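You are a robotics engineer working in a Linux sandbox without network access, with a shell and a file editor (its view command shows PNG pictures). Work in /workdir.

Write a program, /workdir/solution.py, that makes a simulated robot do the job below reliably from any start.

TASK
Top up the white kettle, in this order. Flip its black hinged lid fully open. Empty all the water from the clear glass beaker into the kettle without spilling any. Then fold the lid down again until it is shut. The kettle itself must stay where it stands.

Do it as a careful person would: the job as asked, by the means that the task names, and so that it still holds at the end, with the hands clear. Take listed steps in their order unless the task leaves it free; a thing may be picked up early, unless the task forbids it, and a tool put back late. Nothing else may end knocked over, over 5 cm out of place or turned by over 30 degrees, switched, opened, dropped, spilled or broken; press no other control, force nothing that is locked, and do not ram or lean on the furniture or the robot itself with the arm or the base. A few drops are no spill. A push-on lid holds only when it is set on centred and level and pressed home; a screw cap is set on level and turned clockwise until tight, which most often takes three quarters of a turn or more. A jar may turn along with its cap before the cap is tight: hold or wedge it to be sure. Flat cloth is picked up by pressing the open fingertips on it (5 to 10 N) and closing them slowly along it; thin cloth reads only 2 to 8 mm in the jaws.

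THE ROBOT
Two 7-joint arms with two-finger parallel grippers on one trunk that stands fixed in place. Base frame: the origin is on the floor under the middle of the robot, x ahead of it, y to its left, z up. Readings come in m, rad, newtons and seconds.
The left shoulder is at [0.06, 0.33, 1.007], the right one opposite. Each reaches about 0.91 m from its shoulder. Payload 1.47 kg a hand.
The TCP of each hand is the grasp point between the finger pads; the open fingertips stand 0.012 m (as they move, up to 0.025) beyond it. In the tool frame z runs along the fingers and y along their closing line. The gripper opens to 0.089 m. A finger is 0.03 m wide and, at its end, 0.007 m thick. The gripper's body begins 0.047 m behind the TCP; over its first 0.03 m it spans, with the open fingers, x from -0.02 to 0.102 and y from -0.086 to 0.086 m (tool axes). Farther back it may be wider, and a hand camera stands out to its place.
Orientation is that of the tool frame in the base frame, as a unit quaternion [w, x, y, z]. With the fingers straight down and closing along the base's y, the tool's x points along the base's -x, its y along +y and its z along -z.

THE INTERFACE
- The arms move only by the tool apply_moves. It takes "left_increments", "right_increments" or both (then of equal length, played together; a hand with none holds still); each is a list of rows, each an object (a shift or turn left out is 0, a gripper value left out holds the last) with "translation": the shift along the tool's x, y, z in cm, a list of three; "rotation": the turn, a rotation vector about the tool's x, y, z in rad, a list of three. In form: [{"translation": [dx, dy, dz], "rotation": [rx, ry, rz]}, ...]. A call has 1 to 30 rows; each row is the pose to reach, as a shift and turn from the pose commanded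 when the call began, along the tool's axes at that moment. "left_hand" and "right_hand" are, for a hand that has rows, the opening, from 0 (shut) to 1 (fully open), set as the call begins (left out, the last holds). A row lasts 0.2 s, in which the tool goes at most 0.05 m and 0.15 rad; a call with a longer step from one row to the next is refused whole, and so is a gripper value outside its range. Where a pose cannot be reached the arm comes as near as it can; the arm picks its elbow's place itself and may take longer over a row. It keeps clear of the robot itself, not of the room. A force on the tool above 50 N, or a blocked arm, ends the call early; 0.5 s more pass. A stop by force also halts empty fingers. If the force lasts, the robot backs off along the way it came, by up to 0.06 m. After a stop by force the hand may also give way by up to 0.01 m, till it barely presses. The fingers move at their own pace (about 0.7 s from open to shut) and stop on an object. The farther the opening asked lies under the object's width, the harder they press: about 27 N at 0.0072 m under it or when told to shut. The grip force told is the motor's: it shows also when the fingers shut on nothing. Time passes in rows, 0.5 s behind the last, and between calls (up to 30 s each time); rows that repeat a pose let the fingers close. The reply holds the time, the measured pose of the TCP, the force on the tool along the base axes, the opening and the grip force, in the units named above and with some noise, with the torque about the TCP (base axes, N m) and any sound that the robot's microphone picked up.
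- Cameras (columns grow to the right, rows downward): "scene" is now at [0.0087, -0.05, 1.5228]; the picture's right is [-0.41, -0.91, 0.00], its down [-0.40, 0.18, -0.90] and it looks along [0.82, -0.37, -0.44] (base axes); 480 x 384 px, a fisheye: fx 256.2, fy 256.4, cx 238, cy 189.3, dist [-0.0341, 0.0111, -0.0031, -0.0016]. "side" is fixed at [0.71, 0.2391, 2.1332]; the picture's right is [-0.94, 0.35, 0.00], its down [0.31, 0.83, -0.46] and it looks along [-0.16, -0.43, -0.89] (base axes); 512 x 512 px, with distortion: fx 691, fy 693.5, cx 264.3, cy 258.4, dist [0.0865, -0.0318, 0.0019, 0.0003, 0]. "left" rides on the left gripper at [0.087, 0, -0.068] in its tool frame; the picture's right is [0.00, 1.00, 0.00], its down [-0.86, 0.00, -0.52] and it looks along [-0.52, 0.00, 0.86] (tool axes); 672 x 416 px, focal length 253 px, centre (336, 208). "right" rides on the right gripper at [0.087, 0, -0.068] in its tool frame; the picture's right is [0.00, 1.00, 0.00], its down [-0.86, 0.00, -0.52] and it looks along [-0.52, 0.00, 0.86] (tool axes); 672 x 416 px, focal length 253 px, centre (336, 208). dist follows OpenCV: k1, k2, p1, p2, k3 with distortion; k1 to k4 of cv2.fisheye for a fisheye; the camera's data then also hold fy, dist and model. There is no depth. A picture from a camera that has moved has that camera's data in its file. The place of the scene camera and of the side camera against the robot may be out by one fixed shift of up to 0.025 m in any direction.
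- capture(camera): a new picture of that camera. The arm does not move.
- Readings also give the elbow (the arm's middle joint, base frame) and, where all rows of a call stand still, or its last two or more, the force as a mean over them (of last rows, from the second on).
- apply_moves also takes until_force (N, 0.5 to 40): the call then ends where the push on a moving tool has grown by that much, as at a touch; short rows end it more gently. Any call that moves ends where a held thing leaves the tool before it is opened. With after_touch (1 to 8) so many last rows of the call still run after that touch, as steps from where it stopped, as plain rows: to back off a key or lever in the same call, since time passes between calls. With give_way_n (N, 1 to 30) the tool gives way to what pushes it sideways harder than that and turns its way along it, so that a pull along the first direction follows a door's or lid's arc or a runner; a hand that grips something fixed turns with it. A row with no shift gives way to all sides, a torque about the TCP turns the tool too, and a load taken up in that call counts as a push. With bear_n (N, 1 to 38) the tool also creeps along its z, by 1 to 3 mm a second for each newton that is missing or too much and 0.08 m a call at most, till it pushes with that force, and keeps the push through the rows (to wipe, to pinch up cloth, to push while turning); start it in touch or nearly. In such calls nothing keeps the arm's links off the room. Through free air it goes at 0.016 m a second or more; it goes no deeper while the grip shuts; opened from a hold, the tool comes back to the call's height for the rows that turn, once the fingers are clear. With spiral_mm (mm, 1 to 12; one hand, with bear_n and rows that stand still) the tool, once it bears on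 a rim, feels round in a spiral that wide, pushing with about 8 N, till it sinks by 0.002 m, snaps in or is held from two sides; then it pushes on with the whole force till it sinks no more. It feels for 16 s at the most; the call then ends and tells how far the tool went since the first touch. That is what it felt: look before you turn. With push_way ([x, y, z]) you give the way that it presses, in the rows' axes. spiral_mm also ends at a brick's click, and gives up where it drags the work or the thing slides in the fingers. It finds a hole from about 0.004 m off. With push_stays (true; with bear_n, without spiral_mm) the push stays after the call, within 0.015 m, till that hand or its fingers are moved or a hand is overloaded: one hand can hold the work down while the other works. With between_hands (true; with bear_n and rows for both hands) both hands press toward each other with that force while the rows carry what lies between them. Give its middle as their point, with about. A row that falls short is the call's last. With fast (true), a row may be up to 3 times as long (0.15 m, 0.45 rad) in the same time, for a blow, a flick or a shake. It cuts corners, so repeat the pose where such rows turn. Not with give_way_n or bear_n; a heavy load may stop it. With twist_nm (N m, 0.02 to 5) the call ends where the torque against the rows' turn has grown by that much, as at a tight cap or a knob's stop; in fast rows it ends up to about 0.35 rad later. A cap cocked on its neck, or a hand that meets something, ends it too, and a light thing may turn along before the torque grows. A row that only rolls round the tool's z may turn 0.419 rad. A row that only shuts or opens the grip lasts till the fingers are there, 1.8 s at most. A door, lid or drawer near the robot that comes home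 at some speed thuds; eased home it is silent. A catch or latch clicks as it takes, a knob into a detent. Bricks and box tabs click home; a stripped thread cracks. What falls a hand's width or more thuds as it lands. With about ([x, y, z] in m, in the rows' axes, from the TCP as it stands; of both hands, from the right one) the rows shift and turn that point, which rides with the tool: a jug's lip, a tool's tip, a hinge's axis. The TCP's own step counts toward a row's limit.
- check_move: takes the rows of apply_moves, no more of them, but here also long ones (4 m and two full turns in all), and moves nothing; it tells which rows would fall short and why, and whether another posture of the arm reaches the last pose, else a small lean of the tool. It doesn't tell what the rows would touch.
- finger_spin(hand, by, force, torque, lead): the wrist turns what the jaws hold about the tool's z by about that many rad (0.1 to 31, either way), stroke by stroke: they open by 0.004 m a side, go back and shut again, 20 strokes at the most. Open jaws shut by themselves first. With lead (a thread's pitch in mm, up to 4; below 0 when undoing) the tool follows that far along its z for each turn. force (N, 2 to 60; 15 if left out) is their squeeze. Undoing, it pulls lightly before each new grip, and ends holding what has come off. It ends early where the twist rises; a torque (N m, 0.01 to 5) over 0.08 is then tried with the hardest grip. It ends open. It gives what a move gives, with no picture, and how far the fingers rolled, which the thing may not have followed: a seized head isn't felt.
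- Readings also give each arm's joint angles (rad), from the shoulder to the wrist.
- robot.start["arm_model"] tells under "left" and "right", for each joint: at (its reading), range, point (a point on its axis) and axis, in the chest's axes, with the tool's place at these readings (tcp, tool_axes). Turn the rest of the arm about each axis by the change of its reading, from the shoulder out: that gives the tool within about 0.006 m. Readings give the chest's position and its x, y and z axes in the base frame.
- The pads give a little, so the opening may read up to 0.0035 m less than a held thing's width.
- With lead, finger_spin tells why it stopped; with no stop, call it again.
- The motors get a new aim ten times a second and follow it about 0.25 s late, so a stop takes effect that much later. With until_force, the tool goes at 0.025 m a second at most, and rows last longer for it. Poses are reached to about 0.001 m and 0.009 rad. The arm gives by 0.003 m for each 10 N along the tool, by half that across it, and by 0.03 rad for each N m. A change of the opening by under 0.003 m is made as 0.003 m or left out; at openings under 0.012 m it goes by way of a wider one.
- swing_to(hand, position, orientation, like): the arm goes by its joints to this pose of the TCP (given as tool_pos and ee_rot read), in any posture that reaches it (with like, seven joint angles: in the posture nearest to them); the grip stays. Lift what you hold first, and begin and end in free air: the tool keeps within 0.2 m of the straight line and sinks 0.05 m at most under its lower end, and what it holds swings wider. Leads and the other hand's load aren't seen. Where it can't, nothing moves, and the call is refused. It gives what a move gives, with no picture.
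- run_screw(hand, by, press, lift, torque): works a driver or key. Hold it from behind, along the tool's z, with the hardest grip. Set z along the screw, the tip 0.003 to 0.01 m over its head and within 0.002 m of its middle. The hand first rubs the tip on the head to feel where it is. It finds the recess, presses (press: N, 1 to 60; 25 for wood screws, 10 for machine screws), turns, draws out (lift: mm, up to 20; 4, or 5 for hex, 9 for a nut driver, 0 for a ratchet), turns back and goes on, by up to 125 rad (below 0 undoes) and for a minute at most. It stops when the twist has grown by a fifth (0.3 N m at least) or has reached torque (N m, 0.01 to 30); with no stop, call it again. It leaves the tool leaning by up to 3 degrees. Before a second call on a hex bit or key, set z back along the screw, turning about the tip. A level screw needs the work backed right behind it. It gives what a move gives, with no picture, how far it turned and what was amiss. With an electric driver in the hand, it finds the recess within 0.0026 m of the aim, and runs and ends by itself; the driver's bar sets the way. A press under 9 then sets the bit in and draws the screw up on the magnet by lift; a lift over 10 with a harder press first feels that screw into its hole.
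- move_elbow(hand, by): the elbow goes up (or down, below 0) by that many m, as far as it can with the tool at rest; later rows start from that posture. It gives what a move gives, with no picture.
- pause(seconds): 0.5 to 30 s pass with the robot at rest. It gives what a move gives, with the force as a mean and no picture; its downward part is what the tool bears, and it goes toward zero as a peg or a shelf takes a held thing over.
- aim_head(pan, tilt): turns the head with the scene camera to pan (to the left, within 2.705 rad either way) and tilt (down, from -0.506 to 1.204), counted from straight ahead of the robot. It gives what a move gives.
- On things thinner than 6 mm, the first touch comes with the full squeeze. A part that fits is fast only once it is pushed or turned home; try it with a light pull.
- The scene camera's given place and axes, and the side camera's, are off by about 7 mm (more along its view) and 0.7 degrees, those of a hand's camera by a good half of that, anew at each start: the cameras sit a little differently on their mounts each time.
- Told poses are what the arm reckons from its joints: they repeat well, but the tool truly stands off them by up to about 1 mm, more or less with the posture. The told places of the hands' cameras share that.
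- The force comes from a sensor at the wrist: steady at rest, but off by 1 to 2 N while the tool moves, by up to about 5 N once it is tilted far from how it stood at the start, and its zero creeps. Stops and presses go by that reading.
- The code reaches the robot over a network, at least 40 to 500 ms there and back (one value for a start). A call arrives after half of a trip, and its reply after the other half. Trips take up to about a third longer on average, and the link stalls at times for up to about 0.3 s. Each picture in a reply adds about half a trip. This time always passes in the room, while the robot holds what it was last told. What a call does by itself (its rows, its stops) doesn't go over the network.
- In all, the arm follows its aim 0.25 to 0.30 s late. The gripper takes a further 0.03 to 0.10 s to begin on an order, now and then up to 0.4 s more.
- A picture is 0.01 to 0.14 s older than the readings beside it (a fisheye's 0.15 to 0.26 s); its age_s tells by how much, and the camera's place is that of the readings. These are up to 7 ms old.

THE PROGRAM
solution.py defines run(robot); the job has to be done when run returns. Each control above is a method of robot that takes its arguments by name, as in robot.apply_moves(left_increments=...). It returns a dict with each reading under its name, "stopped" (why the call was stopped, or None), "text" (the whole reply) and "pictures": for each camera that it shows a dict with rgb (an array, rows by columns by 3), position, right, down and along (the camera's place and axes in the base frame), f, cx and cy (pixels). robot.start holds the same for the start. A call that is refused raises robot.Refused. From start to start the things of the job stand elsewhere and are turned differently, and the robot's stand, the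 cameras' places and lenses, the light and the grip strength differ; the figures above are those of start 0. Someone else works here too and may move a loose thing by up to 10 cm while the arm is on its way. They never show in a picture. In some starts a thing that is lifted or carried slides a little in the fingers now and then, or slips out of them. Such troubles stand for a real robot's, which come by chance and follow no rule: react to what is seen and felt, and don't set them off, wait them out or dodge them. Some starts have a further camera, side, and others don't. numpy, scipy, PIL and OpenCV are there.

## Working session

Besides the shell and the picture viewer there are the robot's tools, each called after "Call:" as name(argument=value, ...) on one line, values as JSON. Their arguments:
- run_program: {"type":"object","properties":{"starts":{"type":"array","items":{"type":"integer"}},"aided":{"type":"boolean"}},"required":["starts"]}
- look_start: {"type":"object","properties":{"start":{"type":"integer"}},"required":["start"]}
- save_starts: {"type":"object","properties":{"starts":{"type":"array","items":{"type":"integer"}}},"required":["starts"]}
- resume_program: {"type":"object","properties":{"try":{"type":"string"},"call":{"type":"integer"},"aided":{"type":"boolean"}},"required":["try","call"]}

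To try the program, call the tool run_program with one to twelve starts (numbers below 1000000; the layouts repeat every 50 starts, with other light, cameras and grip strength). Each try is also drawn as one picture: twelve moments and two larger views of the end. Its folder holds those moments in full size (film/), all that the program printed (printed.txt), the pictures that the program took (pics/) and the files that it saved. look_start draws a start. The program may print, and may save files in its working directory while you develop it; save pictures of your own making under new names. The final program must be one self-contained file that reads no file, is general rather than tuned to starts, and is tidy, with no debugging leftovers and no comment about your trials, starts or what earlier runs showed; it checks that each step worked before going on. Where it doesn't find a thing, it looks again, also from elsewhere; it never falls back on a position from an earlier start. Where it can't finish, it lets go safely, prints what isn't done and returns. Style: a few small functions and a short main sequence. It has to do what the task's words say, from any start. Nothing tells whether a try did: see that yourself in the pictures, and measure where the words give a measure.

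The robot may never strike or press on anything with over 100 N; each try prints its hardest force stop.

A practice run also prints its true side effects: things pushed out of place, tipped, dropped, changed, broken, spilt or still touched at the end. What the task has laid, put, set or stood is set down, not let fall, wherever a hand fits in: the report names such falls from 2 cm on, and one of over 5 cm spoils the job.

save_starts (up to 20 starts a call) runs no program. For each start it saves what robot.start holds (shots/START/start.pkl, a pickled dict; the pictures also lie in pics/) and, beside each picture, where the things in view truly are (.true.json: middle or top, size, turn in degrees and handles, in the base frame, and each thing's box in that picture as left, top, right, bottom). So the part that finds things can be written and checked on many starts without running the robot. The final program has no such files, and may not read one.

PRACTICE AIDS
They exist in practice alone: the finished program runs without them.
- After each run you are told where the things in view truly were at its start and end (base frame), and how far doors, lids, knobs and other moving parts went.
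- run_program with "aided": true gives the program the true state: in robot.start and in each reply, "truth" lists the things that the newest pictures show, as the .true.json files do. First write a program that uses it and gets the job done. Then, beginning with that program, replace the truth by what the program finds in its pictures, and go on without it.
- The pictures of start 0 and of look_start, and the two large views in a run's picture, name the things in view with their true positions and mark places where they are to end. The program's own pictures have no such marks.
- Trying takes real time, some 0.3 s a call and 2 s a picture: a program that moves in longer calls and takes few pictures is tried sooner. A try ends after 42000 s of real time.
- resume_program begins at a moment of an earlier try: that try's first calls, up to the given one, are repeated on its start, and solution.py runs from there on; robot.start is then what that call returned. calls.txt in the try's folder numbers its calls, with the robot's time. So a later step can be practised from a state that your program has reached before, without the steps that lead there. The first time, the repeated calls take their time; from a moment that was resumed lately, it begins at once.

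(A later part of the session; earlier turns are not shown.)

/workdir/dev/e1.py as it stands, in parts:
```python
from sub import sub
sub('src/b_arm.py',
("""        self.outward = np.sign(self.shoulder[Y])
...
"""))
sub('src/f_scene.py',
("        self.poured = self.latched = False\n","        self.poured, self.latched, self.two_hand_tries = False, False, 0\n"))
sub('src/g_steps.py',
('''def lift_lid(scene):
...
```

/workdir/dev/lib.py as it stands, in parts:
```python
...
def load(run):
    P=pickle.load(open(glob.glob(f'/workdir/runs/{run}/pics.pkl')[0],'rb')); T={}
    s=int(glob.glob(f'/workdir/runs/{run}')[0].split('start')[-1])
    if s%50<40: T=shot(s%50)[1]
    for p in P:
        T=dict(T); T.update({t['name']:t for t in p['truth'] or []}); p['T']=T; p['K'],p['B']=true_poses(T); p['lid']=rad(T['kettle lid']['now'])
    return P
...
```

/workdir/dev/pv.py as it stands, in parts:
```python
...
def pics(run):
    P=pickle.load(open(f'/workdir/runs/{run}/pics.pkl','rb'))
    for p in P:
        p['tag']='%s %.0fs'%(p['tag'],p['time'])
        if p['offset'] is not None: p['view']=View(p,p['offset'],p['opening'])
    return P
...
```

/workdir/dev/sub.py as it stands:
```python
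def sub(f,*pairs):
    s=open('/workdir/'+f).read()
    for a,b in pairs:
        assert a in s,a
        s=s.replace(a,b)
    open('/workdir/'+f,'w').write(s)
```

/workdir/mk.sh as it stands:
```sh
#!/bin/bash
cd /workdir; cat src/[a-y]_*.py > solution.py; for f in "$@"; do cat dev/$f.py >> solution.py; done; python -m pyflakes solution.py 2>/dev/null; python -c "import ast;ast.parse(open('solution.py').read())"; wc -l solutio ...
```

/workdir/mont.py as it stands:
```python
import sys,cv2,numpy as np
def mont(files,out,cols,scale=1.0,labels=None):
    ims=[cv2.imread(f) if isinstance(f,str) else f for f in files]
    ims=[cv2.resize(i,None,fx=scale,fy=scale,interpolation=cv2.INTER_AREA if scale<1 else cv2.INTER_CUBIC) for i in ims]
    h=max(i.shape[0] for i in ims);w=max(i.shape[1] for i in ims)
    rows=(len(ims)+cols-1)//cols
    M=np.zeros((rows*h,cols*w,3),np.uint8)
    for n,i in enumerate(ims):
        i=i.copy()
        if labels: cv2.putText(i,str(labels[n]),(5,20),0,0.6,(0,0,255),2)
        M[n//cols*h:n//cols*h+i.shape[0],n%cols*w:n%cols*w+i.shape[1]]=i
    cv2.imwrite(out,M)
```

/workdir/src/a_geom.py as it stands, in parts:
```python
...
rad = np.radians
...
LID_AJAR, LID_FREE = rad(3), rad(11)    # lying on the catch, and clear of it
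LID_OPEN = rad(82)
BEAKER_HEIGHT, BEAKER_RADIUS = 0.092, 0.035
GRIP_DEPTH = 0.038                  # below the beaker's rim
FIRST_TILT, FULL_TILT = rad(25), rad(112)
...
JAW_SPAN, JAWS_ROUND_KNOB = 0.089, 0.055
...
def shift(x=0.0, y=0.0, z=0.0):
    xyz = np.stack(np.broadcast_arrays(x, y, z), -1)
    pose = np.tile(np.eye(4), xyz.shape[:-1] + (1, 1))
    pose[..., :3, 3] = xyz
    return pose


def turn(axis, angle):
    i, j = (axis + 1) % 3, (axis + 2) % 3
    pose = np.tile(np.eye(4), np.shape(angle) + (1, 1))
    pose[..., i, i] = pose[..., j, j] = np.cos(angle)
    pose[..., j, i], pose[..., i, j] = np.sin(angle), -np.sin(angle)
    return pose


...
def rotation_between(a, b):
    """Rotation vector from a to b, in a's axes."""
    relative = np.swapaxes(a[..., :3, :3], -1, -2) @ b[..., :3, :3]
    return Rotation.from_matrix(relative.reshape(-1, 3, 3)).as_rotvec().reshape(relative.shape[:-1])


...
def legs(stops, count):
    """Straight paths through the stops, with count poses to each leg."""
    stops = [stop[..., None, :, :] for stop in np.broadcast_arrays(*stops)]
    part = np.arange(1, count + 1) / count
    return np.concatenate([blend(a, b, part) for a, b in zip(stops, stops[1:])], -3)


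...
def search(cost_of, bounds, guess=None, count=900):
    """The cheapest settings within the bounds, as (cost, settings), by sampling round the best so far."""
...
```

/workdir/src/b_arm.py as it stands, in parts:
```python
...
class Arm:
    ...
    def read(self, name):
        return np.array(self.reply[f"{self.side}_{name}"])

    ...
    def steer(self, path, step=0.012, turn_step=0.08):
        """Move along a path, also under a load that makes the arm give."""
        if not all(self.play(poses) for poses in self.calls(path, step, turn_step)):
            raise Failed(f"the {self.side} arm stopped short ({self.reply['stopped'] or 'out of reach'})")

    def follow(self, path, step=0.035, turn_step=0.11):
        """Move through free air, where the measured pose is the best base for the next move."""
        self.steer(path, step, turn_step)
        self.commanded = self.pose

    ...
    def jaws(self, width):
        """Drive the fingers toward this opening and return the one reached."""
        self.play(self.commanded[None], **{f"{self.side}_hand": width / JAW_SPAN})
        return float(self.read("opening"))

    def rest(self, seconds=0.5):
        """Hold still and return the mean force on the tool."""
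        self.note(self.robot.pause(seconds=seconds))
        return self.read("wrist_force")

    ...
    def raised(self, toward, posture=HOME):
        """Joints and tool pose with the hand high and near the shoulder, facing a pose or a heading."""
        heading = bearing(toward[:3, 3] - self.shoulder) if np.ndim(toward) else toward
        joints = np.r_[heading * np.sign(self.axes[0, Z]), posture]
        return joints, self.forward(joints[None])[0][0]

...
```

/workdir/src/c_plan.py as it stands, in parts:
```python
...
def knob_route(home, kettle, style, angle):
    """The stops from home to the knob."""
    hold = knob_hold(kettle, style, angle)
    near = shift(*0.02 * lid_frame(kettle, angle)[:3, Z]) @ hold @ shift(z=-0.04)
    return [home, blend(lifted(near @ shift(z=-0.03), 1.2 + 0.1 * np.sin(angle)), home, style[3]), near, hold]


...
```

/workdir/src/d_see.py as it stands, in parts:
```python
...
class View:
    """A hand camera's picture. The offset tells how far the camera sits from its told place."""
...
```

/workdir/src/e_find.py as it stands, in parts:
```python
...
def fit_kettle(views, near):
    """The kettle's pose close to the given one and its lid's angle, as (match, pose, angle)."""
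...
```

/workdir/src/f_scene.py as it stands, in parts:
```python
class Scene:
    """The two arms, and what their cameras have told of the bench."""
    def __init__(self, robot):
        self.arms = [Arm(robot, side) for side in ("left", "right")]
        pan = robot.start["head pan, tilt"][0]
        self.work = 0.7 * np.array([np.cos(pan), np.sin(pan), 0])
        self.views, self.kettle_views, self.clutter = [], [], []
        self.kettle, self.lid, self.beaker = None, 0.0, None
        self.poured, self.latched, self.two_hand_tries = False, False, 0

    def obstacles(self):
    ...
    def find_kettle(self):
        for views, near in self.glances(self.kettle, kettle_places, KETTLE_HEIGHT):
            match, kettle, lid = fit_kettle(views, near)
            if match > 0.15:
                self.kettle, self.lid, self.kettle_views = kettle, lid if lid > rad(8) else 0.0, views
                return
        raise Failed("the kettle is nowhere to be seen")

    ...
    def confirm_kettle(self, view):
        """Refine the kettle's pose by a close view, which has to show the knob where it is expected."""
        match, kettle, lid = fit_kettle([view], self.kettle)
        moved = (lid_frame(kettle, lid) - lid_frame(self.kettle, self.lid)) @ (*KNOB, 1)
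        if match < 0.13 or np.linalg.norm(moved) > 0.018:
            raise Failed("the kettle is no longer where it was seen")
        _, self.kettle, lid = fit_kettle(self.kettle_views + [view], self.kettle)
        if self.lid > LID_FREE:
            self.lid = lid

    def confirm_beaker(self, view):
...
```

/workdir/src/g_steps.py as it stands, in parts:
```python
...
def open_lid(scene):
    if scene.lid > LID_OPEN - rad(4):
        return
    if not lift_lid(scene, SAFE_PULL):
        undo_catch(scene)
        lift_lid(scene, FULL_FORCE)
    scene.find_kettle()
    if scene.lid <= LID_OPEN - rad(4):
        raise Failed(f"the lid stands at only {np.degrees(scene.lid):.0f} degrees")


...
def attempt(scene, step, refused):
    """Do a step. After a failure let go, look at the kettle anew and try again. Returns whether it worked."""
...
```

View /workdir/v/s.png

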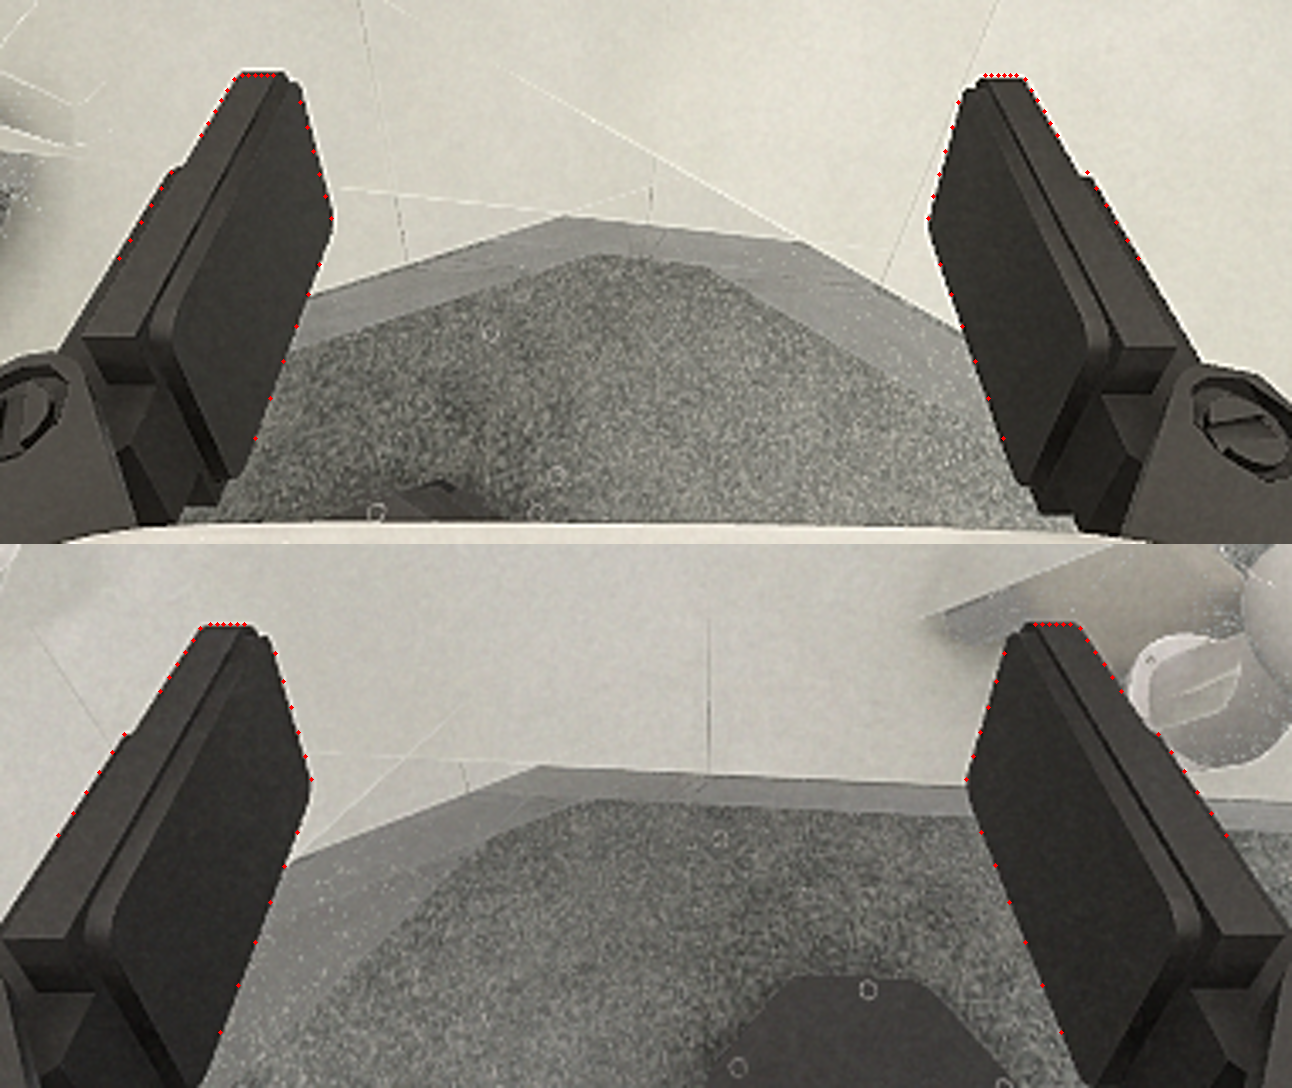

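```bash
cd /workdir/dev; export OMP_NUM_THREADS=1; cat > s57d.py <<'EOF'
from lib import *
import re
for r in sorted(glob.glob('/workdir/runs/03[123]_*')):
    P=pickle.load(open(r+'/pics.pkl','rb')); t=open(r+'/printed.txt').read()
    k=[float(x) for x in re.search(r'K2 \S+ \((\S+) (\S+) (\S+)\)',t).groups()]; K=shift(k[0],k[1],0.9)@turn(Z,rad(k[2]))
    st=eval(re.search(r'plan turn the lid \[.*?\] (.*)',t).group(1))[0]
    near=knob_route(np.eye(4),K,st,0)[2]
    V=[View(p,p['offset'],p['opening']) for p in P[6:20]]; i=int(np.argmin([np.linalg.norm((v.tool-near)[:3,3])+0.001*j for j,v in enumerate(V)])); v=V[i]; p=P[6+i]
    dz=np.arange(-0.012,0.0091,0.003); m=[fit_kettle([v],shift(z=d)@K)[0] for d in dz]
    print(r[14:],st,'miss',((v.tool-near)[:3,3]*1000).round(),'%.3f'%np.linalg.norm(rotation_between(v.tool,near)),'age',p.get('age_s'),'offz %.0f'%(p['offset'][2]*1000),'best dz %.0f'%(dz[np.argmax(m)]*1000),'%.2f -> %.2f'%(m[4],max(m)),flush=True)
EOF
python s57d.py
```

```text
031_start12 [-1.39, 0.34, 0.33, 0.42] miss [ 2. -2.  1.] 0.005 age 0.031 offz -1 best dz 3 0.27 -> 0.28
031_start14 [-1.45, 0.43, 0.43, 0.4] miss [ 2. -1.  0.] 0.006 age 0.034 offz 7 best dz -0 0.27 -> 0.27
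031_start16 [-1.39, 0.57, 0.57, 0.24] miss [0. 0. 1.] 0.005 age 0.023 offz -8 best dz -0 0.34 -> 0.34
031_start17 [0.17, 0.94, 0.94, 0.52] miss [ 1. -2. -1.] 0.013 age 0.023 offz 8 best dz -0 0.37 -> 0.37
031_start19 [-1.06, 0.94, 0.94, 0.06] miss [ 2.  2. -1.] 0.005 age 0.04 offz -8 best dz -0 0.45 -> 0.45
031_start23 [-0.77, 0.92, 0.92, 0.32] miss [1. 1. 0.] 0.005 age 0.054 offz 11 best dz -0 0.43 -> 0.43
031_start24 [1.27, 0.88, 0.88, 0.27] miss [ 1. -0.  0.] 0.011 age 0.091 offz 3 best dz -0 0.43 -> 0.43
031_start26 [-1.15, 0.91, 0.91, 0.13] miss [ 3.  2. -1.] 0.008 age 0.029 offz 7 best dz -0 0.43 -> 0.43
032_start31 [-1.15, 0.63, 0.63, 0.38] miss [ 1. -1. -1.] 0.003 age 0.125 offz 10 best dz -0 0.39 -> 0.39
032_start34 [1.53, 0.36, 0.32, 0.15] miss [-0.  1.  3.] 0.011 age 0.033 offz 7 best dz -0 0.20 -> 0.20
032_start35 [-1.31, 0.69, 0.69, 0.48] miss [-0.  0. -1.] 0.008 age 0.092 offz -4 best dz 3 0.38 -> 0.41
032_start37 [-3.09, 1.16, 1.31, 0.24] miss [ 3.  1. -1.] 0.009 age 0.049 offz -2 best dz -0 0.41 -> 0.41
032_start38 [-3.62, 0.95, 1.2, 0.29] miss [ 2. -1. -1.] 0.005 age 0.018 offz 6 best dz -0 0.37 -> 0.37
032_start39 [-1.1, 0.59, 0.59, 0.39] miss [ 2.  0. -1.] 0.011 age 0.019 offz -4 best dz 3 0.35 -> 0.35
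032_start79 [2.65, 1.13, 1.13, 0.08] miss [ 2.  1. -0.] 0.006 age 0.027 offz -3 best dz -0 0.39 -> 0.39
032_start82 [3.28, 1.14, 1.27, 0.52] miss [ 1.  1. -3.] 0.006 age 0.118 offz -6 best dz -0 0.43 -> 0.43
033_start50 [-1.45, 0.48, 0.43, 0.17] miss [ 3. -1.  0.] 0.002 age 0.043 offz 9 best dz -0 0.29 -> 0.29
033_start51 [1.62, 0.61, 0.09, 0.14] miss [ 0. -1. -0.] 0.005 age 0.094 offz 6 best dz 3 0.28 -> 0.30
033_start52 [-2.64, 0.91, 1.06, 0.41] miss [ 0.  1. -1.] 0.006 age 0.11 offz -1 best dz -0 0.40 -> 0.40
033_start53 [-1.19, 0.56, 0.56, 0.6] miss [ 2. -1. -0.] 0.010 age 0.113 offz 2 best dz 3 0.36 -> 0.39
033_start54 [-1.36, 0.56, 0.56, 0.53] miss [3. 1. 0.] 0.006 age 0.029 offz -3 best dz -0 0.36 -> 0.36
033_start57 [3.66, 1.12, 1.12, 0.59] miss [ 0.  1. -8.] 0.012 age 0.105 offz -9 best dz -6 0.16 -> 0.30
033_start59 [-1.32, 0.47, 0.47, 0.6] miss [ 2. -3. -0.] 0.009 age 0.1 offz 3 best dz -0 0.32 -> 0.32
033_start60 [1.0, 0.55, 0.55, 0.06] miss [2. 0. 0.] 0.005 age 0.09 offz -0 best dz 3 0.35 -> 0.37
033_start61 [3.53, 0.77, 1.12, 0.5] miss [-0.  1.  1.] 0.008 age 0.038 offz -3 best dz -0 0.32 -> 0.32
033_start63 [-1.3, 0.74, 0.74, 0.05] miss [ 0.  1. -2.] 0.007 age 0.044 offz 5 best dz 3 0.37 -> 0.38
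```

```bash
cd /workdir/dev; export OMP_NUM_THREADS=1; python - <<'EOF'
from sub import sub
sub('src/b_arm.py',('''        """Move through free air, where the measured pose is the best base for the next move."""
        self.steer(path, step, turn_step)
''','''        """Move through free air and settle; the pose measured then is the best base for the next move."""
        self.steer(path, step, turn_step)
        self.rest()
'''))
EOF
cat > lidtruth.py <<'EOF'

def _true(arm):
    T={t['name']:t for t in arm.robot.capture(camera=arm.side)['truth']}; return T.get('kettle lid',{}).get('now'),T.get('kettle',{}).get('tilt')
def leave_knob(scene, arm, style, angle):
    scene.lid = angle
    back = knob_route(arm.raised(scene.kettle)[1], scene.kettle, style, angle)[2::-1]
    a=_true(arm)
    arm.jaws(JAWS_ROUND_KNOB); b=_true(arm)
    arm.follow(back[0], 0.015); c=_true(arm)
    arm.follow(legs(back, 6))
    arm.jaws(JAW_SPAN); print('  TRUE held',a,'let go',b,'backed',c,'home',_true(arm))
def run(robot):
    scene = Scene(robot)
    for step in (survey, open_lid): attempt(scene, step, robot.Refused)
    arm=min(scene.arms, key=lambda arm: np.linalg.norm(arm.shoulder - scene.kettle[:3, 3])); print(_true(arm)); arm.rest(30); arm.rest(30); print(_true(arm))
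EOF
cd ..; ./mk.sh trace lidtruth
```

```text
1160 solution.py
08:45:28
```

Call:
run_program(starts=[60,61,35,52], aided=true)

```text
start 60: the program ran to its end; ended at 213 s after 111 calls; force stops 0; side effects: none; picture: runs/034_start60/film.png
truly, at the start (base frame, m): kettle lid middle [0.667, 0.202, 1.099], turned to -0.0 degrees (shut 0.0, open 82.0); glass beaker middle [0.64, -0.218, 0.946], turned 94.0 degrees; kettle middle [0.66, 0.174, 0.998], turned -102.0 degrees
truly, at the end (base frame, m): kettle lid middle [0.657, 0.151, 1.156], turned to 81.8 degrees (shut 0.0, open 82.0); glass beaker middle [0.64, -0.218, 0.946], turned 94.0 degrees; kettle middle [0.66, 0.172, 0.998], turned -102.0 degrees; kettle switch middle [0.561, 0.169, 0.922], turned to 0.0 degrees (shut 0.0, open 14.0)
truly, parts that move: kettle lid turns from 0 (shut) to 82 (open) degrees: -0 at the start, -0 to 82 on the way, 81.8 at the end; kettle switch turns from 0 (shut) to 14 (open) degrees: -0 at the start, -0 to -0 on the way, 0 at the end
  K2 0.34 (0.669 0.205 -102.3) lid 1.7
  B2 0.47 [ 0.642 -0.219]
survey True 62s
  plan turn the lid [0.  0.7] [[1.0, 0.55, 0.55, 0.06], 'l']
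  K1 0.36 (0.669 0.204 -102.3) lid 1.6
  K3 0.34 (0.669 0.204 -102.3) lid 1.9
  strain l 10  went 9: 3 5 7 9 -1 -0 0 -0 0 2 3 side 2  
  strain l 1.6  went 4: -0.1 1.3 0.6 1.4 0.9 2.2 side 1 [80.5, 81.0, 81.3, 81.8, 81.9, 82.0] 
  TRUE held (81.7, 0) let go (81.8, 0) backed (81.8, 0) home (81.8, 0)
  K2 0.28 (0.670 0.203 -102.3) lid 77.8
open_lid: the lid stands at only 78 degrees
  K2 0.29 (0.670 0.203 -102.3) lid 78.0
open_lid True 150s
(81.8, 0)
(81.8, 0)

start 61: the program ran to its end; ended at 289 s after 158 calls; force stops 0; side effects: none; picture: runs/034_start61/film.png
truly, at the start (base frame, m): kettle lid middle [0.689, 0.129, 1.099], turned to -0.0 degrees (shut 0.0, open 82.0); glass beaker middle [0.733, -0.17, 0.946], turned 156.0 degrees; kettle middle [0.661, 0.129, 0.998], turned -179.0 degrees
truly, at the end (base frame, m): kettle lid middle [0.641, 0.125, 1.156], turned to 81.8 degrees (shut 0.0, open 82.0); glass beaker middle [0.733, -0.17, 0.946], turned 156.0 degrees; kettle middle [0.662, 0.126, 0.998], turned -179.0 degrees; kettle switch middle [0.637, 0.222, 0.922], turned to 0.0 degrees (shut 0.0, open 14.0)
truly, parts that move: kettle lid turns from 0 (shut) to 82 (open) degrees: -0 at the start, -0 to 82 on the way, 81.8 at the end; kettle switch turns from 0 (shut) to 14 (open) degrees: -0 at the start, -0 to -0 on the way, 0 at the end; compounding scale tare key slides from 0 (shut) to 2 (open) mm: -0 at the start, -0 to -0 on the way, -0 at the end; capsule press lever turns from -50 (shut) to 0 (open) degrees: -50 at the start, -50 to -50 on the way, -50 at the end
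  K2 0.41 (0.691 0.127 -179.5) lid 0.2
  B2 0.48 [ 0.732 -0.173]
survey True 60s
  plan turn the lid [0.6 0.4] [[3.54, 0.78, 1.11, 0.5], 'r']
  K1 0.33 (0.692 0.128 -178.9) lid 0.5
  K3 0.37 (0.692 0.128 -179.3) lid 0.6
  strain r 10  went 1: -0 1 1 2 6 9 10 side 2  
  TRUE held (0.0, 0) let go (-0.0, 0) backed (-0.0, 0) home (-0.0, 0)
  plan hold the kettle down [1.9 4.8] [[1.59, 0.07, 0.08, 0.1], [-0.01, 0.72, 0.21], 'l', 'r']
  strain r 20  went 0: 3 4 6 8 9 11 12 14 16 18 20 21 side 5  
  strain l 37  went 16: 4 8 9 11 13 -2 side 1  [ 0.  0.  1.  2.  2. 16.]
  TRUE held (6.4, 0) let go (2.9, 0) backed (2.9, 0) home (2.9, 0)
  plan turn the lid [0.5 0.4] [[3.53, 0.79, 1.12, 0.52], 'r']
  K1 0.34 (0.693 0.127 -179.3) lid 3.3
  K3 0.36 (0.692 0.127 -179.5) lid 1.8
  strain r 37  went 11: 2 2 2 2 2 2 side 3  
  strain r 1.6  went 2: 1.1 1.4 3.6 side 1 [80.9, 81.5, 82.0] 
  TRUE held (81.6, 0) let go (81.8, 0) backed (81.8, 0) home (81.8, 0)
  K2 0.49 (0.693 0.125 -179.8) lid 79.0
open_lid True 227s
(81.8, 0)
(81.8, 0)

start 35: the program ran to its end; ended at 195 s after 92 calls; force stops 0; side effects: none; picture: runs/034_start35/film.png
truly, at the start (base frame, m): kettle lid middle [0.62, 0.003, 1.099], turned to -0.0 degrees (shut 0.0, open 82.0); glass beaker middle [0.738, -0.217, 0.946], turned 161.0 degrees; kettle middle [0.612, 0.03, 0.998], turned 107.0 degrees
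truly, at the end (base frame, m): kettle lid middle [0.605, 0.053, 1.156], turned to 82.0 degrees (shut 0.0, open 82.0); glass beaker middle [0.738, -0.217, 0.946], turned 161.0 degrees; kettle middle [0.611, 0.032, 0.998], turned 106.0 degrees; kettle switch middle [0.697, 0.081, 0.922], turned to 0.0 degrees (shut 0.0, open 14.0)
truly, parts that move: kettle lid turns from 0 (shut) to 82 (open) degrees: -0 at the start, -0 to 82 on the way, 82 at the end; kettle switch turns from 0 (shut) to 14 (open) degrees: -0 at the start, -0 to -0 on the way, 0 at the end; compounding scale tare key slides from 0 (shut) to 2 (open) mm: -0 at the start, -0 to -0 on the way, -0 at the end
  K2 0.39 (0.622 0.001 106.4) lid 1.5
  B2 0.50 [ 0.738 -0.214]
survey True 63s
  plan turn the lid [0. 0.] [[-1.39, 0.6, 0.6, 0.47], 'r']
  K1 0.33 (0.621 0.001 106.7) lid 2.3
  K3 0.32 (0.622 0.001 106.3) lid 1.7
  strain r 10  went 10: 1 1 2 3 6 9 -3 side 1  
  strain r 1.6  went 5: 0.7 1.1 1.0 0.8 1.0 1.0 1.9 side 2 [79.3, 79.8, 80.2, 80.9, 81.6, 82.0, 82.0] 
  TRUE held (82.0, 0) let go (82.0, 0) backed (82.0, 0) home (82.0, 0)
  K2 0.38 (0.621 0.004 105.8) lid 78.7
open_lid True 132s
(82.0, 0)
(82.0, 0)

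start 52: the program ran to its end; ended at 298 s after 164 calls; force stops 0; side effects: none; picture: runs/034_start52/film.png
truly, at the start (base frame, m): kettle lid middle [0.593, 0.132, 1.099], turned to -0.0 degrees (shut 0.0, open 82.0); glass beaker middle [0.627, -0.128, 0.946], turned -172.0 degrees; kettle middle [0.566, 0.141, 0.998], turned 163.0 degrees
truly, at the end (base frame, m): kettle lid middle [0.547, 0.146, 1.156], turned to 81.8 degrees (shut 0.0, open 82.0); glass beaker middle [0.627, -0.128, 0.946], turned -172.0 degrees; kettle middle [0.568, 0.14, 0.998], turned 164.0 degrees; kettle switch middle [0.572, 0.239, 0.922], turned to 0.0 degrees (shut 0.0, open 14.0)
truly, parts that move: kettle lid turns from 0 (shut) to 82 (open) degrees: -0 at the start, -0 to 82 on the way, 81.8 at the end; kettle switch turns from 0 (shut) to 14 (open) degrees: -0 at the start, -0 to -0 on the way, 0 at the end; compounding scale tare key slides from 0 (shut) to 2 (open) mm: -0 at the start, -0 to -0 on the way, -0 at the end
  K2 0.39 (0.597 0.132 163.6) lid 1.1
  B2 0.48 [ 0.628 -0.13 ]
survey True 60s
  plan turn the lid [0.7 0.1] [[3.65, 0.92, 1.07, 0.42], 'r']
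  K1 0.39 (0.597 0.131 163.2) lid 1.0
  K3 0.38 (0.597 0.131 163.4) lid 0.9
  strain r 10  went 0: -0 1 3 7 9 11 side 3  
  TRUE held (0.1, 0) let go (-0.0, 0) backed (-0.0, 0) home (-0.0, 0)
  plan hold the kettle down [7.1 0.6] [[-1.51, 0.22, 0.22, 0.47], [0.04, 0.73, 0.38], 'r', 'l']
  strain l 20  went 0: 3 5 7 9 11 13 15 17 19 21 side 4  
  strain r 37  went 14: 2 7 0 -2 -0 2 3 2 side 4  [ 0.  0. 10.  9. 10. 10. 12. 14.]
  TRUE held (4.8, 0) let go (2.9, 0) backed (2.9, 0) home (2.9, 0)
  plan turn the lid [0.6 0.1] [[3.66, 0.95, 1.07, 0.55], 'r']
  K1 0.35 (0.599 0.131 163.4) lid 4.0
  K3 0.34 (0.598 0.131 163.4) lid 3.2
  strain r 37  went 10: 2 3 2 2 2 side 3  
  strain r 1.6  went 2: 0.7 1.2 1.4 2.5 side 2 [80.9, 81.3, 81.7, 82.0] 
  TRUE held (82.0, 0) let go (81.8, 0) backed (81.8, 0) home (81.8, 0)
  K2 0.46 (0.600 0.131 163.8) lid 80.0
open_lid True 236s
(81.8, 0)
(81.8, 0)
```

```bash
cd /workdir/dev; export OMP_NUM_THREADS=1; python - <<'EOF'
from sub import sub
sub('src/f_scene.py',
('''                self.kettle, self.lid, self.kettle_views = kettle, lid if lid > rad(8) else 0.0, views
''','''                self.kettle, self.kettle_views = kettle, views
                self.lid = 0.0 if lid < LID_DOUBT else LID_OPEN if lid > LID_OPEN - LID_DOUBT else lid
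'''),
('''        _, self.kettle, lid = fit_kettle(self.kettle_views + [view], self.kettle)
        if self.lid > LID_FREE:
            self.lid = lid
''','''        self.kettle = fit_kettle(self.kettle_views + [view], self.kettle)[1]
'''),
("        self.poured, self.latched, self.two_hand_tries = False, False, 0\n","        self.opened = self.poured = self.latched = False\n        self.two_hand_tries = 0\n"))
sub('src/a_geom.py',("LID_OPEN = rad(82)\n","LID_OPEN = rad(82)\nLID_DOUBT = rad(8)                  # a lid seen this close to an end counts as lying there\n"))
sub('src/g_steps.py',
('''    if scene.lid > LID_OPEN - rad(4):
        return
''','''    if scene.opened and scene.lid == LID_OPEN:
        return
'''),
('''    if scene.lid <= LID_OPEN - rad(4):
''','''    scene.opened = scene.lid == LID_OPEN
    if not scene.opened:
'''))
EOF
cat > faults.py <<'EOF'

_n={}
def _count(k): _n[k]=_n.get(k,0)+1; return _n[k]
_g=grip_lid
def grip_lid(scene,end):
    if _count('open' if end else 'shut')==1: print('FAULT kettle'); scene.kettle=shift(0.02,-0.035)@scene.kettle
    return _g(scene,end)
_tb=take_beaker
def take_beaker(scene):
    n=_count('beaker')
    if n==1: print('FAULT beaker'); scene.beaker=shift(0.06,0.02)@scene.beaker
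    if n==2: print('FAULT mouth'); scene.kettle=shift(0.0,-0.045)@scene.kettle
    return _tb(scene)
EOF
cd ..; ./mk.sh trace faults
```

```text
1160 solution.py
08:56:04
```

Call:
run_program(starts=[65,71,75], aided=true)

```text
start 65: the program ran to its end; ended at 656 s after 355 calls; force stops 0; side effects: none; picture: runs/035_start65/film.png
truly, at the start (base frame, m): kettle lid middle [0.626, -0.009, 1.099], turned to -0.0 degrees (shut 0.0, open 82.0); glass beaker middle [0.696, -0.446, 0.946], turned -10.0 degrees; kettle middle [0.601, -0.022, 0.998], turned -152.0 degrees
truly, at the end (base frame, m): kettle lid middle [0.628, -0.01, 1.099], turned to -0.0 degrees (shut 0.0, open 82.0); glass beaker middle [0.695, -0.448, 0.946], turned -8.0 degrees; kettle middle [0.603, -0.023, 0.998], turned -153.0 degrees
truly, parts that move: kettle lid turns from 0 (shut) to 82 (open) degrees: -0 at the start, -0 to 82 on the way, -0 at the end; kettle switch turns from 0 (shut) to 14 (open) degrees: -0 at the start, -0 to -0 on the way, 0 at the end; compounding scale tare key slides from 0 (shut) to 2 (open) mm: -0 at the start, -0 to -0 on the way, -0 at the end; tube crimper front jaw slides from -40 (shut) to 1 (open) mm: -33.2 at the start, -33.2 to -33.2 on the way, -33.2 at the end; tube crimper lever turns from -50 (shut) to 0 (open) degrees: -50 at the start, -50 to -50 on the way, -50 at the end; tube crimper rear jaw slides from -40 (shut) to 1 (open) mm: -33.2 at the start, -33.2 to -33.2 on the way, -33.2 at the end
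]
survey True 53s
FAULT kettle
  plan turn the lid [0.1 0.1] [[-3.65, 0.93, 1.07, 0.31], 'l']
  K1 -0.01 (0.642 -0.034 -160.3) lid 48.7
open_lid: the kettle is no longer where it was seen
  K2 0.42 (0.629 -0.008 -151.6) lid 0.9
  plan turn the lid [0.  0.1] [[-3.65, 1.05, 1.08, 0.3], 'l']
  K1 0.44 (0.633 -0.006 -151.5) lid 0.0
  K3 0.34 (0.630 -0.007 -151.6) lid 0.3
  strain l 10  went 2: 1 2 3 3 4 6 11 side 3  
  plan hold the kettle down [ 0.  12.1] [[1.38, 0.42, 0.42, 0.06], [-0.02, 0.73, 0.58], 'l', 'r']
  strain r 20  went 0: 3 5 7 9 11 13 15 17 19 21 side 4  
  strain l 37  went 14: 2 9 2 -1 3 3 3 side 1  [ 0.  0. 10.  9.  9. 11. 14.]
  plan turn the lid [0.  0.1] [[2.64, 1.07, 1.08, 0.32], 'l']
  K1 0.41 (0.633 -0.008 -152.4) lid 2.5
  K3 0.34 (0.630 -0.008 -151.7) lid 0.9
  strain l 37  went 9: 2 2 2 2 2 side 3  
  strain l 1.6  went 2: -0.4 0.6 1.4 2.7 side 0 [80.9, 81.7, 82.0, 82.0] 
  K2 0.47 (0.632 -0.009 -152.4) lid 80.0
open_lid True 276s
  B2 0.51 [ 0.696 -0.447]
FAULT beaker
  plan pour [109.9   6.6] [[-0.4, 0.47, 0.89, -0.06, 0.8, 0.15, -0.0, 0.01, -0.13, 0.0], 'r']
  B1 -0.10 [ 0.75  -0.435]
empty_beaker: the beaker does not stand where it should
  K2 0.47 (0.632 -0.008 -152.4) lid 80.0
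  B2 0.50 [ 0.696 -0.447]
FAULT mouth
  plan pour [101.6   6.7] [[0.37, 0.66, -0.88, -0.03, -0.82, 0.15, -0.01, 0.05, -0.08, 0.09], 'r']
  B1 0.45 [ 0.696 -0.447]
  slid [-1.  0. -2.] 
  slid [-2.  0. -6.] 
  slid [ -3.   0. -12.] 
  beaker after 1.90 N
  B1 0.46 [ 0.694 -0.448]
empty_beaker: the kettle's mouth is not under the beaker
  K2 0.50 (0.632 -0.009 -152.3) lid 80.4
  B2 0.51 [ 0.694 -0.449]
  plan pour [83.4  6.8] [[-0.44, 0.5, 0.72, -0.17, 0.8, 0.15, -0.01, -0.0, 0.05, 0.1], 'r']
  B1 0.51 [ 0.693 -0.448]
  slid [ 0. -0. -1.] 
  slid [-3.  0. -5.] 
  slid [-3.  0. -5.] 
  poured 0.70 N
  beaker after 0.90 N
  B1 0.53 [ 0.695 -0.448]
empty_beaker True 531s
  K2 0.48 (0.632 -0.008 -152.2) lid 79.9
FAULT kettle
  plan turn the lid [0.  0.1] [[1.36, 0.83, 0.84, 0.32], 'l']
  K1 0.00 (0.651 -0.027 -156.1) lid 64.9
shut_lid: the kettle is no longer where it was seen
  K2 0.51 (0.632 -0.009 -152.2) lid 79.7
  K2 0.48 (0.632 -0.009 -152.3) lid 79.8
  plan turn the lid [0.  0.1] [[1.32, 0.9, 0.93, 0.14], 'l']
  K1 0.40 (0.634 -0.011 -152.6) lid 82.4
  K3 0.35 (0.632 -0.009 -152.2) lid 79.9
  strain l 37 click went 4: 2 5 6 8 11 10 side 3  
  K2 0.38 (0.631 -0.009 -152.5) lid 1.6
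shut_lid True 652s
clear_hands True 656s
The kettle is topped up and shut.

start 71: the program ran to its end; ended at 637 s after 296 calls; force stops 0; side effects: none; picture: runs/035_start71/film.png
truly, at the start (base frame, m): kettle lid middle [0.614, -0.054, 1.099], turned to -0.0 degrees (shut 0.0, open 82.0); glass beaker middle [0.826, -0.493, 0.946], turned 175.0 degrees; kettle middle [0.606, -0.027, 0.998], turned 106.0 degrees
truly, at the end (base frame, m): kettle lid middle [0.611, -0.049, 1.099], turned to -0.0 degrees (shut 0.0, open 82.0); glass beaker middle [0.829, -0.49, 0.946], turned 176.0 degrees; kettle middle [0.604, -0.022, 0.998], turned 105.0 degrees
truly, parts that move: kettle lid turns from 0 (shut) to 82 (open) degrees: -0 at the start, -0 to 82 on the way, -0 at the end; kettle switch turns from 0 (shut) to 14 (open) degrees: -0 at the start, -0 to -0 on the way, 0 at the end; tube crimper lever turns from -50 (shut) to 0 (open) degrees: -50 at the start, -50 to -50 on the way, -50 at the end; tube crimper front jaw slides from -40 (shut) to 1 (open) mm: -33.2 at the start, -33.2 to -33.2 on the way, -33.2 at the end; compounding scale tare key slides from 0 (shut) to 2 (open) mm: -0 at the start, -0 to -0 on the way, -0 at the end; tube crimper rear jaw slides from -40 (shut) to 1 (open) mm: -33.2 at the start, -33.2 to -33.2 on the way, -33.2 at the end
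  K2 0.38 (0.615 -0.057 106.0) lid 1.1
  B2 0.47 [ 0.827 -0.492]
survey True 65s
FAULT kettle
  plan turn the lid [0.1 0. ] [[-0.79, 0.66, 0.66, 0.43], 'r']
  K1 -0.05 (0.635 -0.091 107.7) lid 40.2
open_lid: the kettle is no longer where it was seen
  K2 0.31 (0.615 -0.057 106.1) lid 0.5
  plan turn the lid [0. 0.] [[-1.24, 0.79, 0.79, 0.47], 'r']
  K1 0.41 (0.615 -0.057 106.2) lid 1.2
  K3 0.34 (0.615 -0.057 106.1) lid 0.6
  strain r 10  went 9: 1 2 4 5 5 8 -1 -0 1 1 3 side 2  
  strain r 1.6  went 7: 0.5 0.4 0.4 0.6 1.0 1.2 1.5 1.4 1.6 1.5 side 1 [81.0, 81.6, 82.0, 82.0, 82.0, 82.0, 82.0, 82.0, 82.0, 82.0] 
  K2 0.32 (0.612 -0.054 105.3) lid 81.6
open_lid True 195s
  B2 0.47 [ 0.827 -0.492]
FAULT beaker
  plan pour [162.3   5. ] [[-0.08, 0.39, 0.89, 0.22, 1.18, 0.12, -0.01, 0.01, -0.02, 0.0], 'r']
  B1 -0.07 [ 0.875 -0.483]
empty_beaker: the beaker does not stand where it should
  K2 0.34 (0.612 -0.054 105.2) lid 81.9
  B2 0.45 [ 0.826 -0.492]
FAULT mouth
  plan pour [145.7   4.7] [[-0.24, 0.54, 0.92, 0.12, 1.62, 0.11, -0.01, 0.01, -0.02, 0.04], 'r']
  B1 0.46 [ 0.827 -0.492]
  slid [ 0. -0.  0.] 
  slid [0. 0. 0.] 
  slid [ 0. -0.  0.] 
  beaker after 1.90 N
  B1 0.45 [ 0.827 -0.491]
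empty_beaker: the kettle's mouth is not under the beaker
  K2 0.35 (0.612 -0.054 105.2) lid 80.6
  B2 0.47 [ 0.828 -0.491]
  plan pour [145.    2.9] [[-0.33, 0.46, 1.45, 0.37, 0.82, 0.03, -0.01, -0.12, -0.09, 0.05], 'r']
  B1 0.42 [ 0.827 -0.49 ]
  slid [ 2. -0.  1.] 
  slid [ 2. -0.  0.] 
  slid [ 2. -0.  0.] (kept)
  poured 0.90 N
  beaker after 0.60 N
  B1 0.44 [ 0.83 -0.49]
empty_beaker True 505s
  K2 0.34 (0.612 -0.054 105.4) lid 81.7
FAULT kettle
  plan turn the lid [0. 0.] [[-1.2, 0.84, 0.84, 0.34], 'r']
  K1 0.10 (0.617 -0.078 104.5) lid 95.2
shut_lid: the kettle is no longer where it was seen
  K2 0.30 (0.613 -0.055 104.8) lid 83.0
  K2 0.33 (0.612 -0.054 105.4) lid 81.7
  plan turn the lid [0. 0.] [[-1.28, 0.75, 0.75, 0.4], 'r']
  K1 0.39 (0.612 -0.052 105.2) lid 80.3
  K3 0.35 (0.612 -0.054 105.2) lid 81.5
  strain r 37 click went 4: 5 7 8 8 9 side 2  
  K2 0.38 (0.612 -0.052 105.4) lid 0.7
shut_lid True 633s
clear_hands True 637s
The kettle is topped up and shut.

start 75: the program ran to its end; ended at 669 s after 358 calls; force stops 0; side effects: none; picture: runs/035_start75/film.png
truly, at the start (base frame, m): kettle lid middle [0.591, 0.238, 1.099], turned to -0.0 degrees (shut 0.0, open 82.0); glass beaker middle [0.722, -0.129, 0.946], turned 40.0 degrees; kettle middle [0.583, 0.265, 0.998], turned 109.0 degrees
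truly, at the end (base frame, m): kettle lid middle [0.592, 0.238, 1.099], turned to -0.0 degrees (shut 0.0, open 82.0); glass beaker middle [0.722, -0.129, 0.946], turned 39.0 degrees; kettle middle [0.583, 0.264, 0.998], turned 109.0 degrees
truly, parts that move: kettle lid turns from 0 (shut) to 82 (open) degrees: -0 at the start, -0 to 82 on the way, -0 at the end; kettle switch turns from 0 (shut) to 14 (open) degrees: -0 at the start, -0 to -0 on the way, 0 at the end; compounding scale tare key slides from 0 (shut) to 2 (open) mm: -0 at the start, -0 to -0 on the way, -0 at the end; tube crimper front jaw slides from -40 (shut) to 1 (open) mm: -33.2 at the start, -33.2 to -33.2 on the way, -33.2 at the end
1 -0.129]
survey True 64s
FAULT kettle
  plan turn the lid [0.  0.3] [[-2.47, 1.25, 1.25, 0.33], 'l']
  K1 -0.00 (0.623 0.218 115.1) lid 79.9
open_lid: the kettle is no longer where it was seen
  K2 0.36 (0.594 0.234 109.7) lid 2.3
  plan turn the lid [0.  0.7] [[-1.09, 0.46, 0.46, 0.31], 'l']
  K1 0.34 (0.593 0.236 109.6) lid 1.8
  K3 0.34 (0.593 0.235 109.6) lid 2.3
  strain l 10  went 2: 0 3 7 9 10 side 3  
  plan hold the kettle down [0.9 0.1] [[-0.52, 0.5, 0.5, 0.43], [0.0, 0.69, 0.32], 'r', 'l']
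  strain l 20  went 0: 3 5 7 9 11 13 15 17 19 21 side 6  
  strain r 37  went 21: 3 4 8 13 14 16 -1 side 3  [ 0.  0.  1.  2.  2.  3. 21.]
  plan turn the lid [0.  0.7] [[3.85, 1.41, 1.41, 0.26], 'l']
  K1 0.30 (0.595 0.232 109.0) lid 3.5
  K3 0.29 (0.594 0.233 109.5) lid 1.7
  strain l 37  went 9: 2 3 3 3 3 side 1  
  strain l 1.6  went 5: -0.5 0.2 0.5 0.6 0.4 0.8 1.7 side 2 [79.3, 80.0, 80.4, 80.6, 81.4, 81.7, 82.0] 
  K2 0.38 (0.593 0.234 110.1) lid 81.4
open_lid True 272s
  B2 0.49 [ 0.721 -0.129]
FAULT beaker
  plan pour [5.1 3.2] [[-0.57, 0.46, 0.91, 0.67, 1.02, 0.03, -0.01, -0.01, -0.01, 0.05], 'r']
  B1 -0.09 [ 0.77  -0.096]
empty_beaker: the beaker does not stand where it should
  K2 0.38 (0.594 0.234 110.2) lid 81.4
  B2 0.47 [ 0.721 -0.129]
FAULT mouth
  plan pour [4.7 3.1] [[-0.32, 0.56, 1.08, 0.66, 1.04, 0.03, -0.01, -0.06, -0.04, 0.07], 'r']
  B1 0.43 [ 0.721 -0.129]
  slid [ 1. -0. -1.] 
  slid [ 1. -0. -1.] 
  slid [ 1. -0. -1.] 
  beaker after 1.80 N
  B1 0.43 [ 0.722 -0.129]
empty_beaker: the kettle's mouth is not under the beaker
  K2 0.31 (0.593 0.234 110.4) lid 81.2
  B2 0.49 [ 0.721 -0.129]
  plan pour [4.9 4.3] [[-0.29, 0.61, 0.56, 0.15, 1.63, 0.07, -0.01, -0.11, -0.09, 0.08], 'r']
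  B1 0.44 [ 0.722 -0.129]
  slid [ 1. -0. -1.] 
  slid [ 0. -0. -1.] 
  slid [ 0. -0. -1.] 
  poured 0.90 N
  beaker after 0.80 N
  B1 0.46 [ 0.722 -0.129]
empty_beaker True 552s
  K2 0.38 (0.594 0.234 110.3) lid 81.5
FAULT kettle
  plan turn the lid [0.  0.3] [[-0.93, 0.83, 0.83, 0.06], 'l']
  K1 0.07 (0.605 0.212 112.4) lid 65.4
shut_lid: the kettle is no longer where it was seen
  K2 0.30 (0.593 0.234 110.4) lid 81.1
  K2 0.37 (0.594 0.234 110.4) lid 81.5
  plan turn the lid [0.  0.6] [[-1.14, 0.87, 0.87, 0.3], 'l']
  K1 0.39 (0.593 0.240 110.9) lid 77.5
  K3 0.33 (0.594 0.234 110.2) lid 81.4
  strain l 37 click went 7: 3 5 7 9 12 12 13 side 3  
  K2 0.38 (0.594 0.234 109.7) lid 2.1
shut_lid True 665s
clear_hands True 669s
The kettle is topped up and shut.
```

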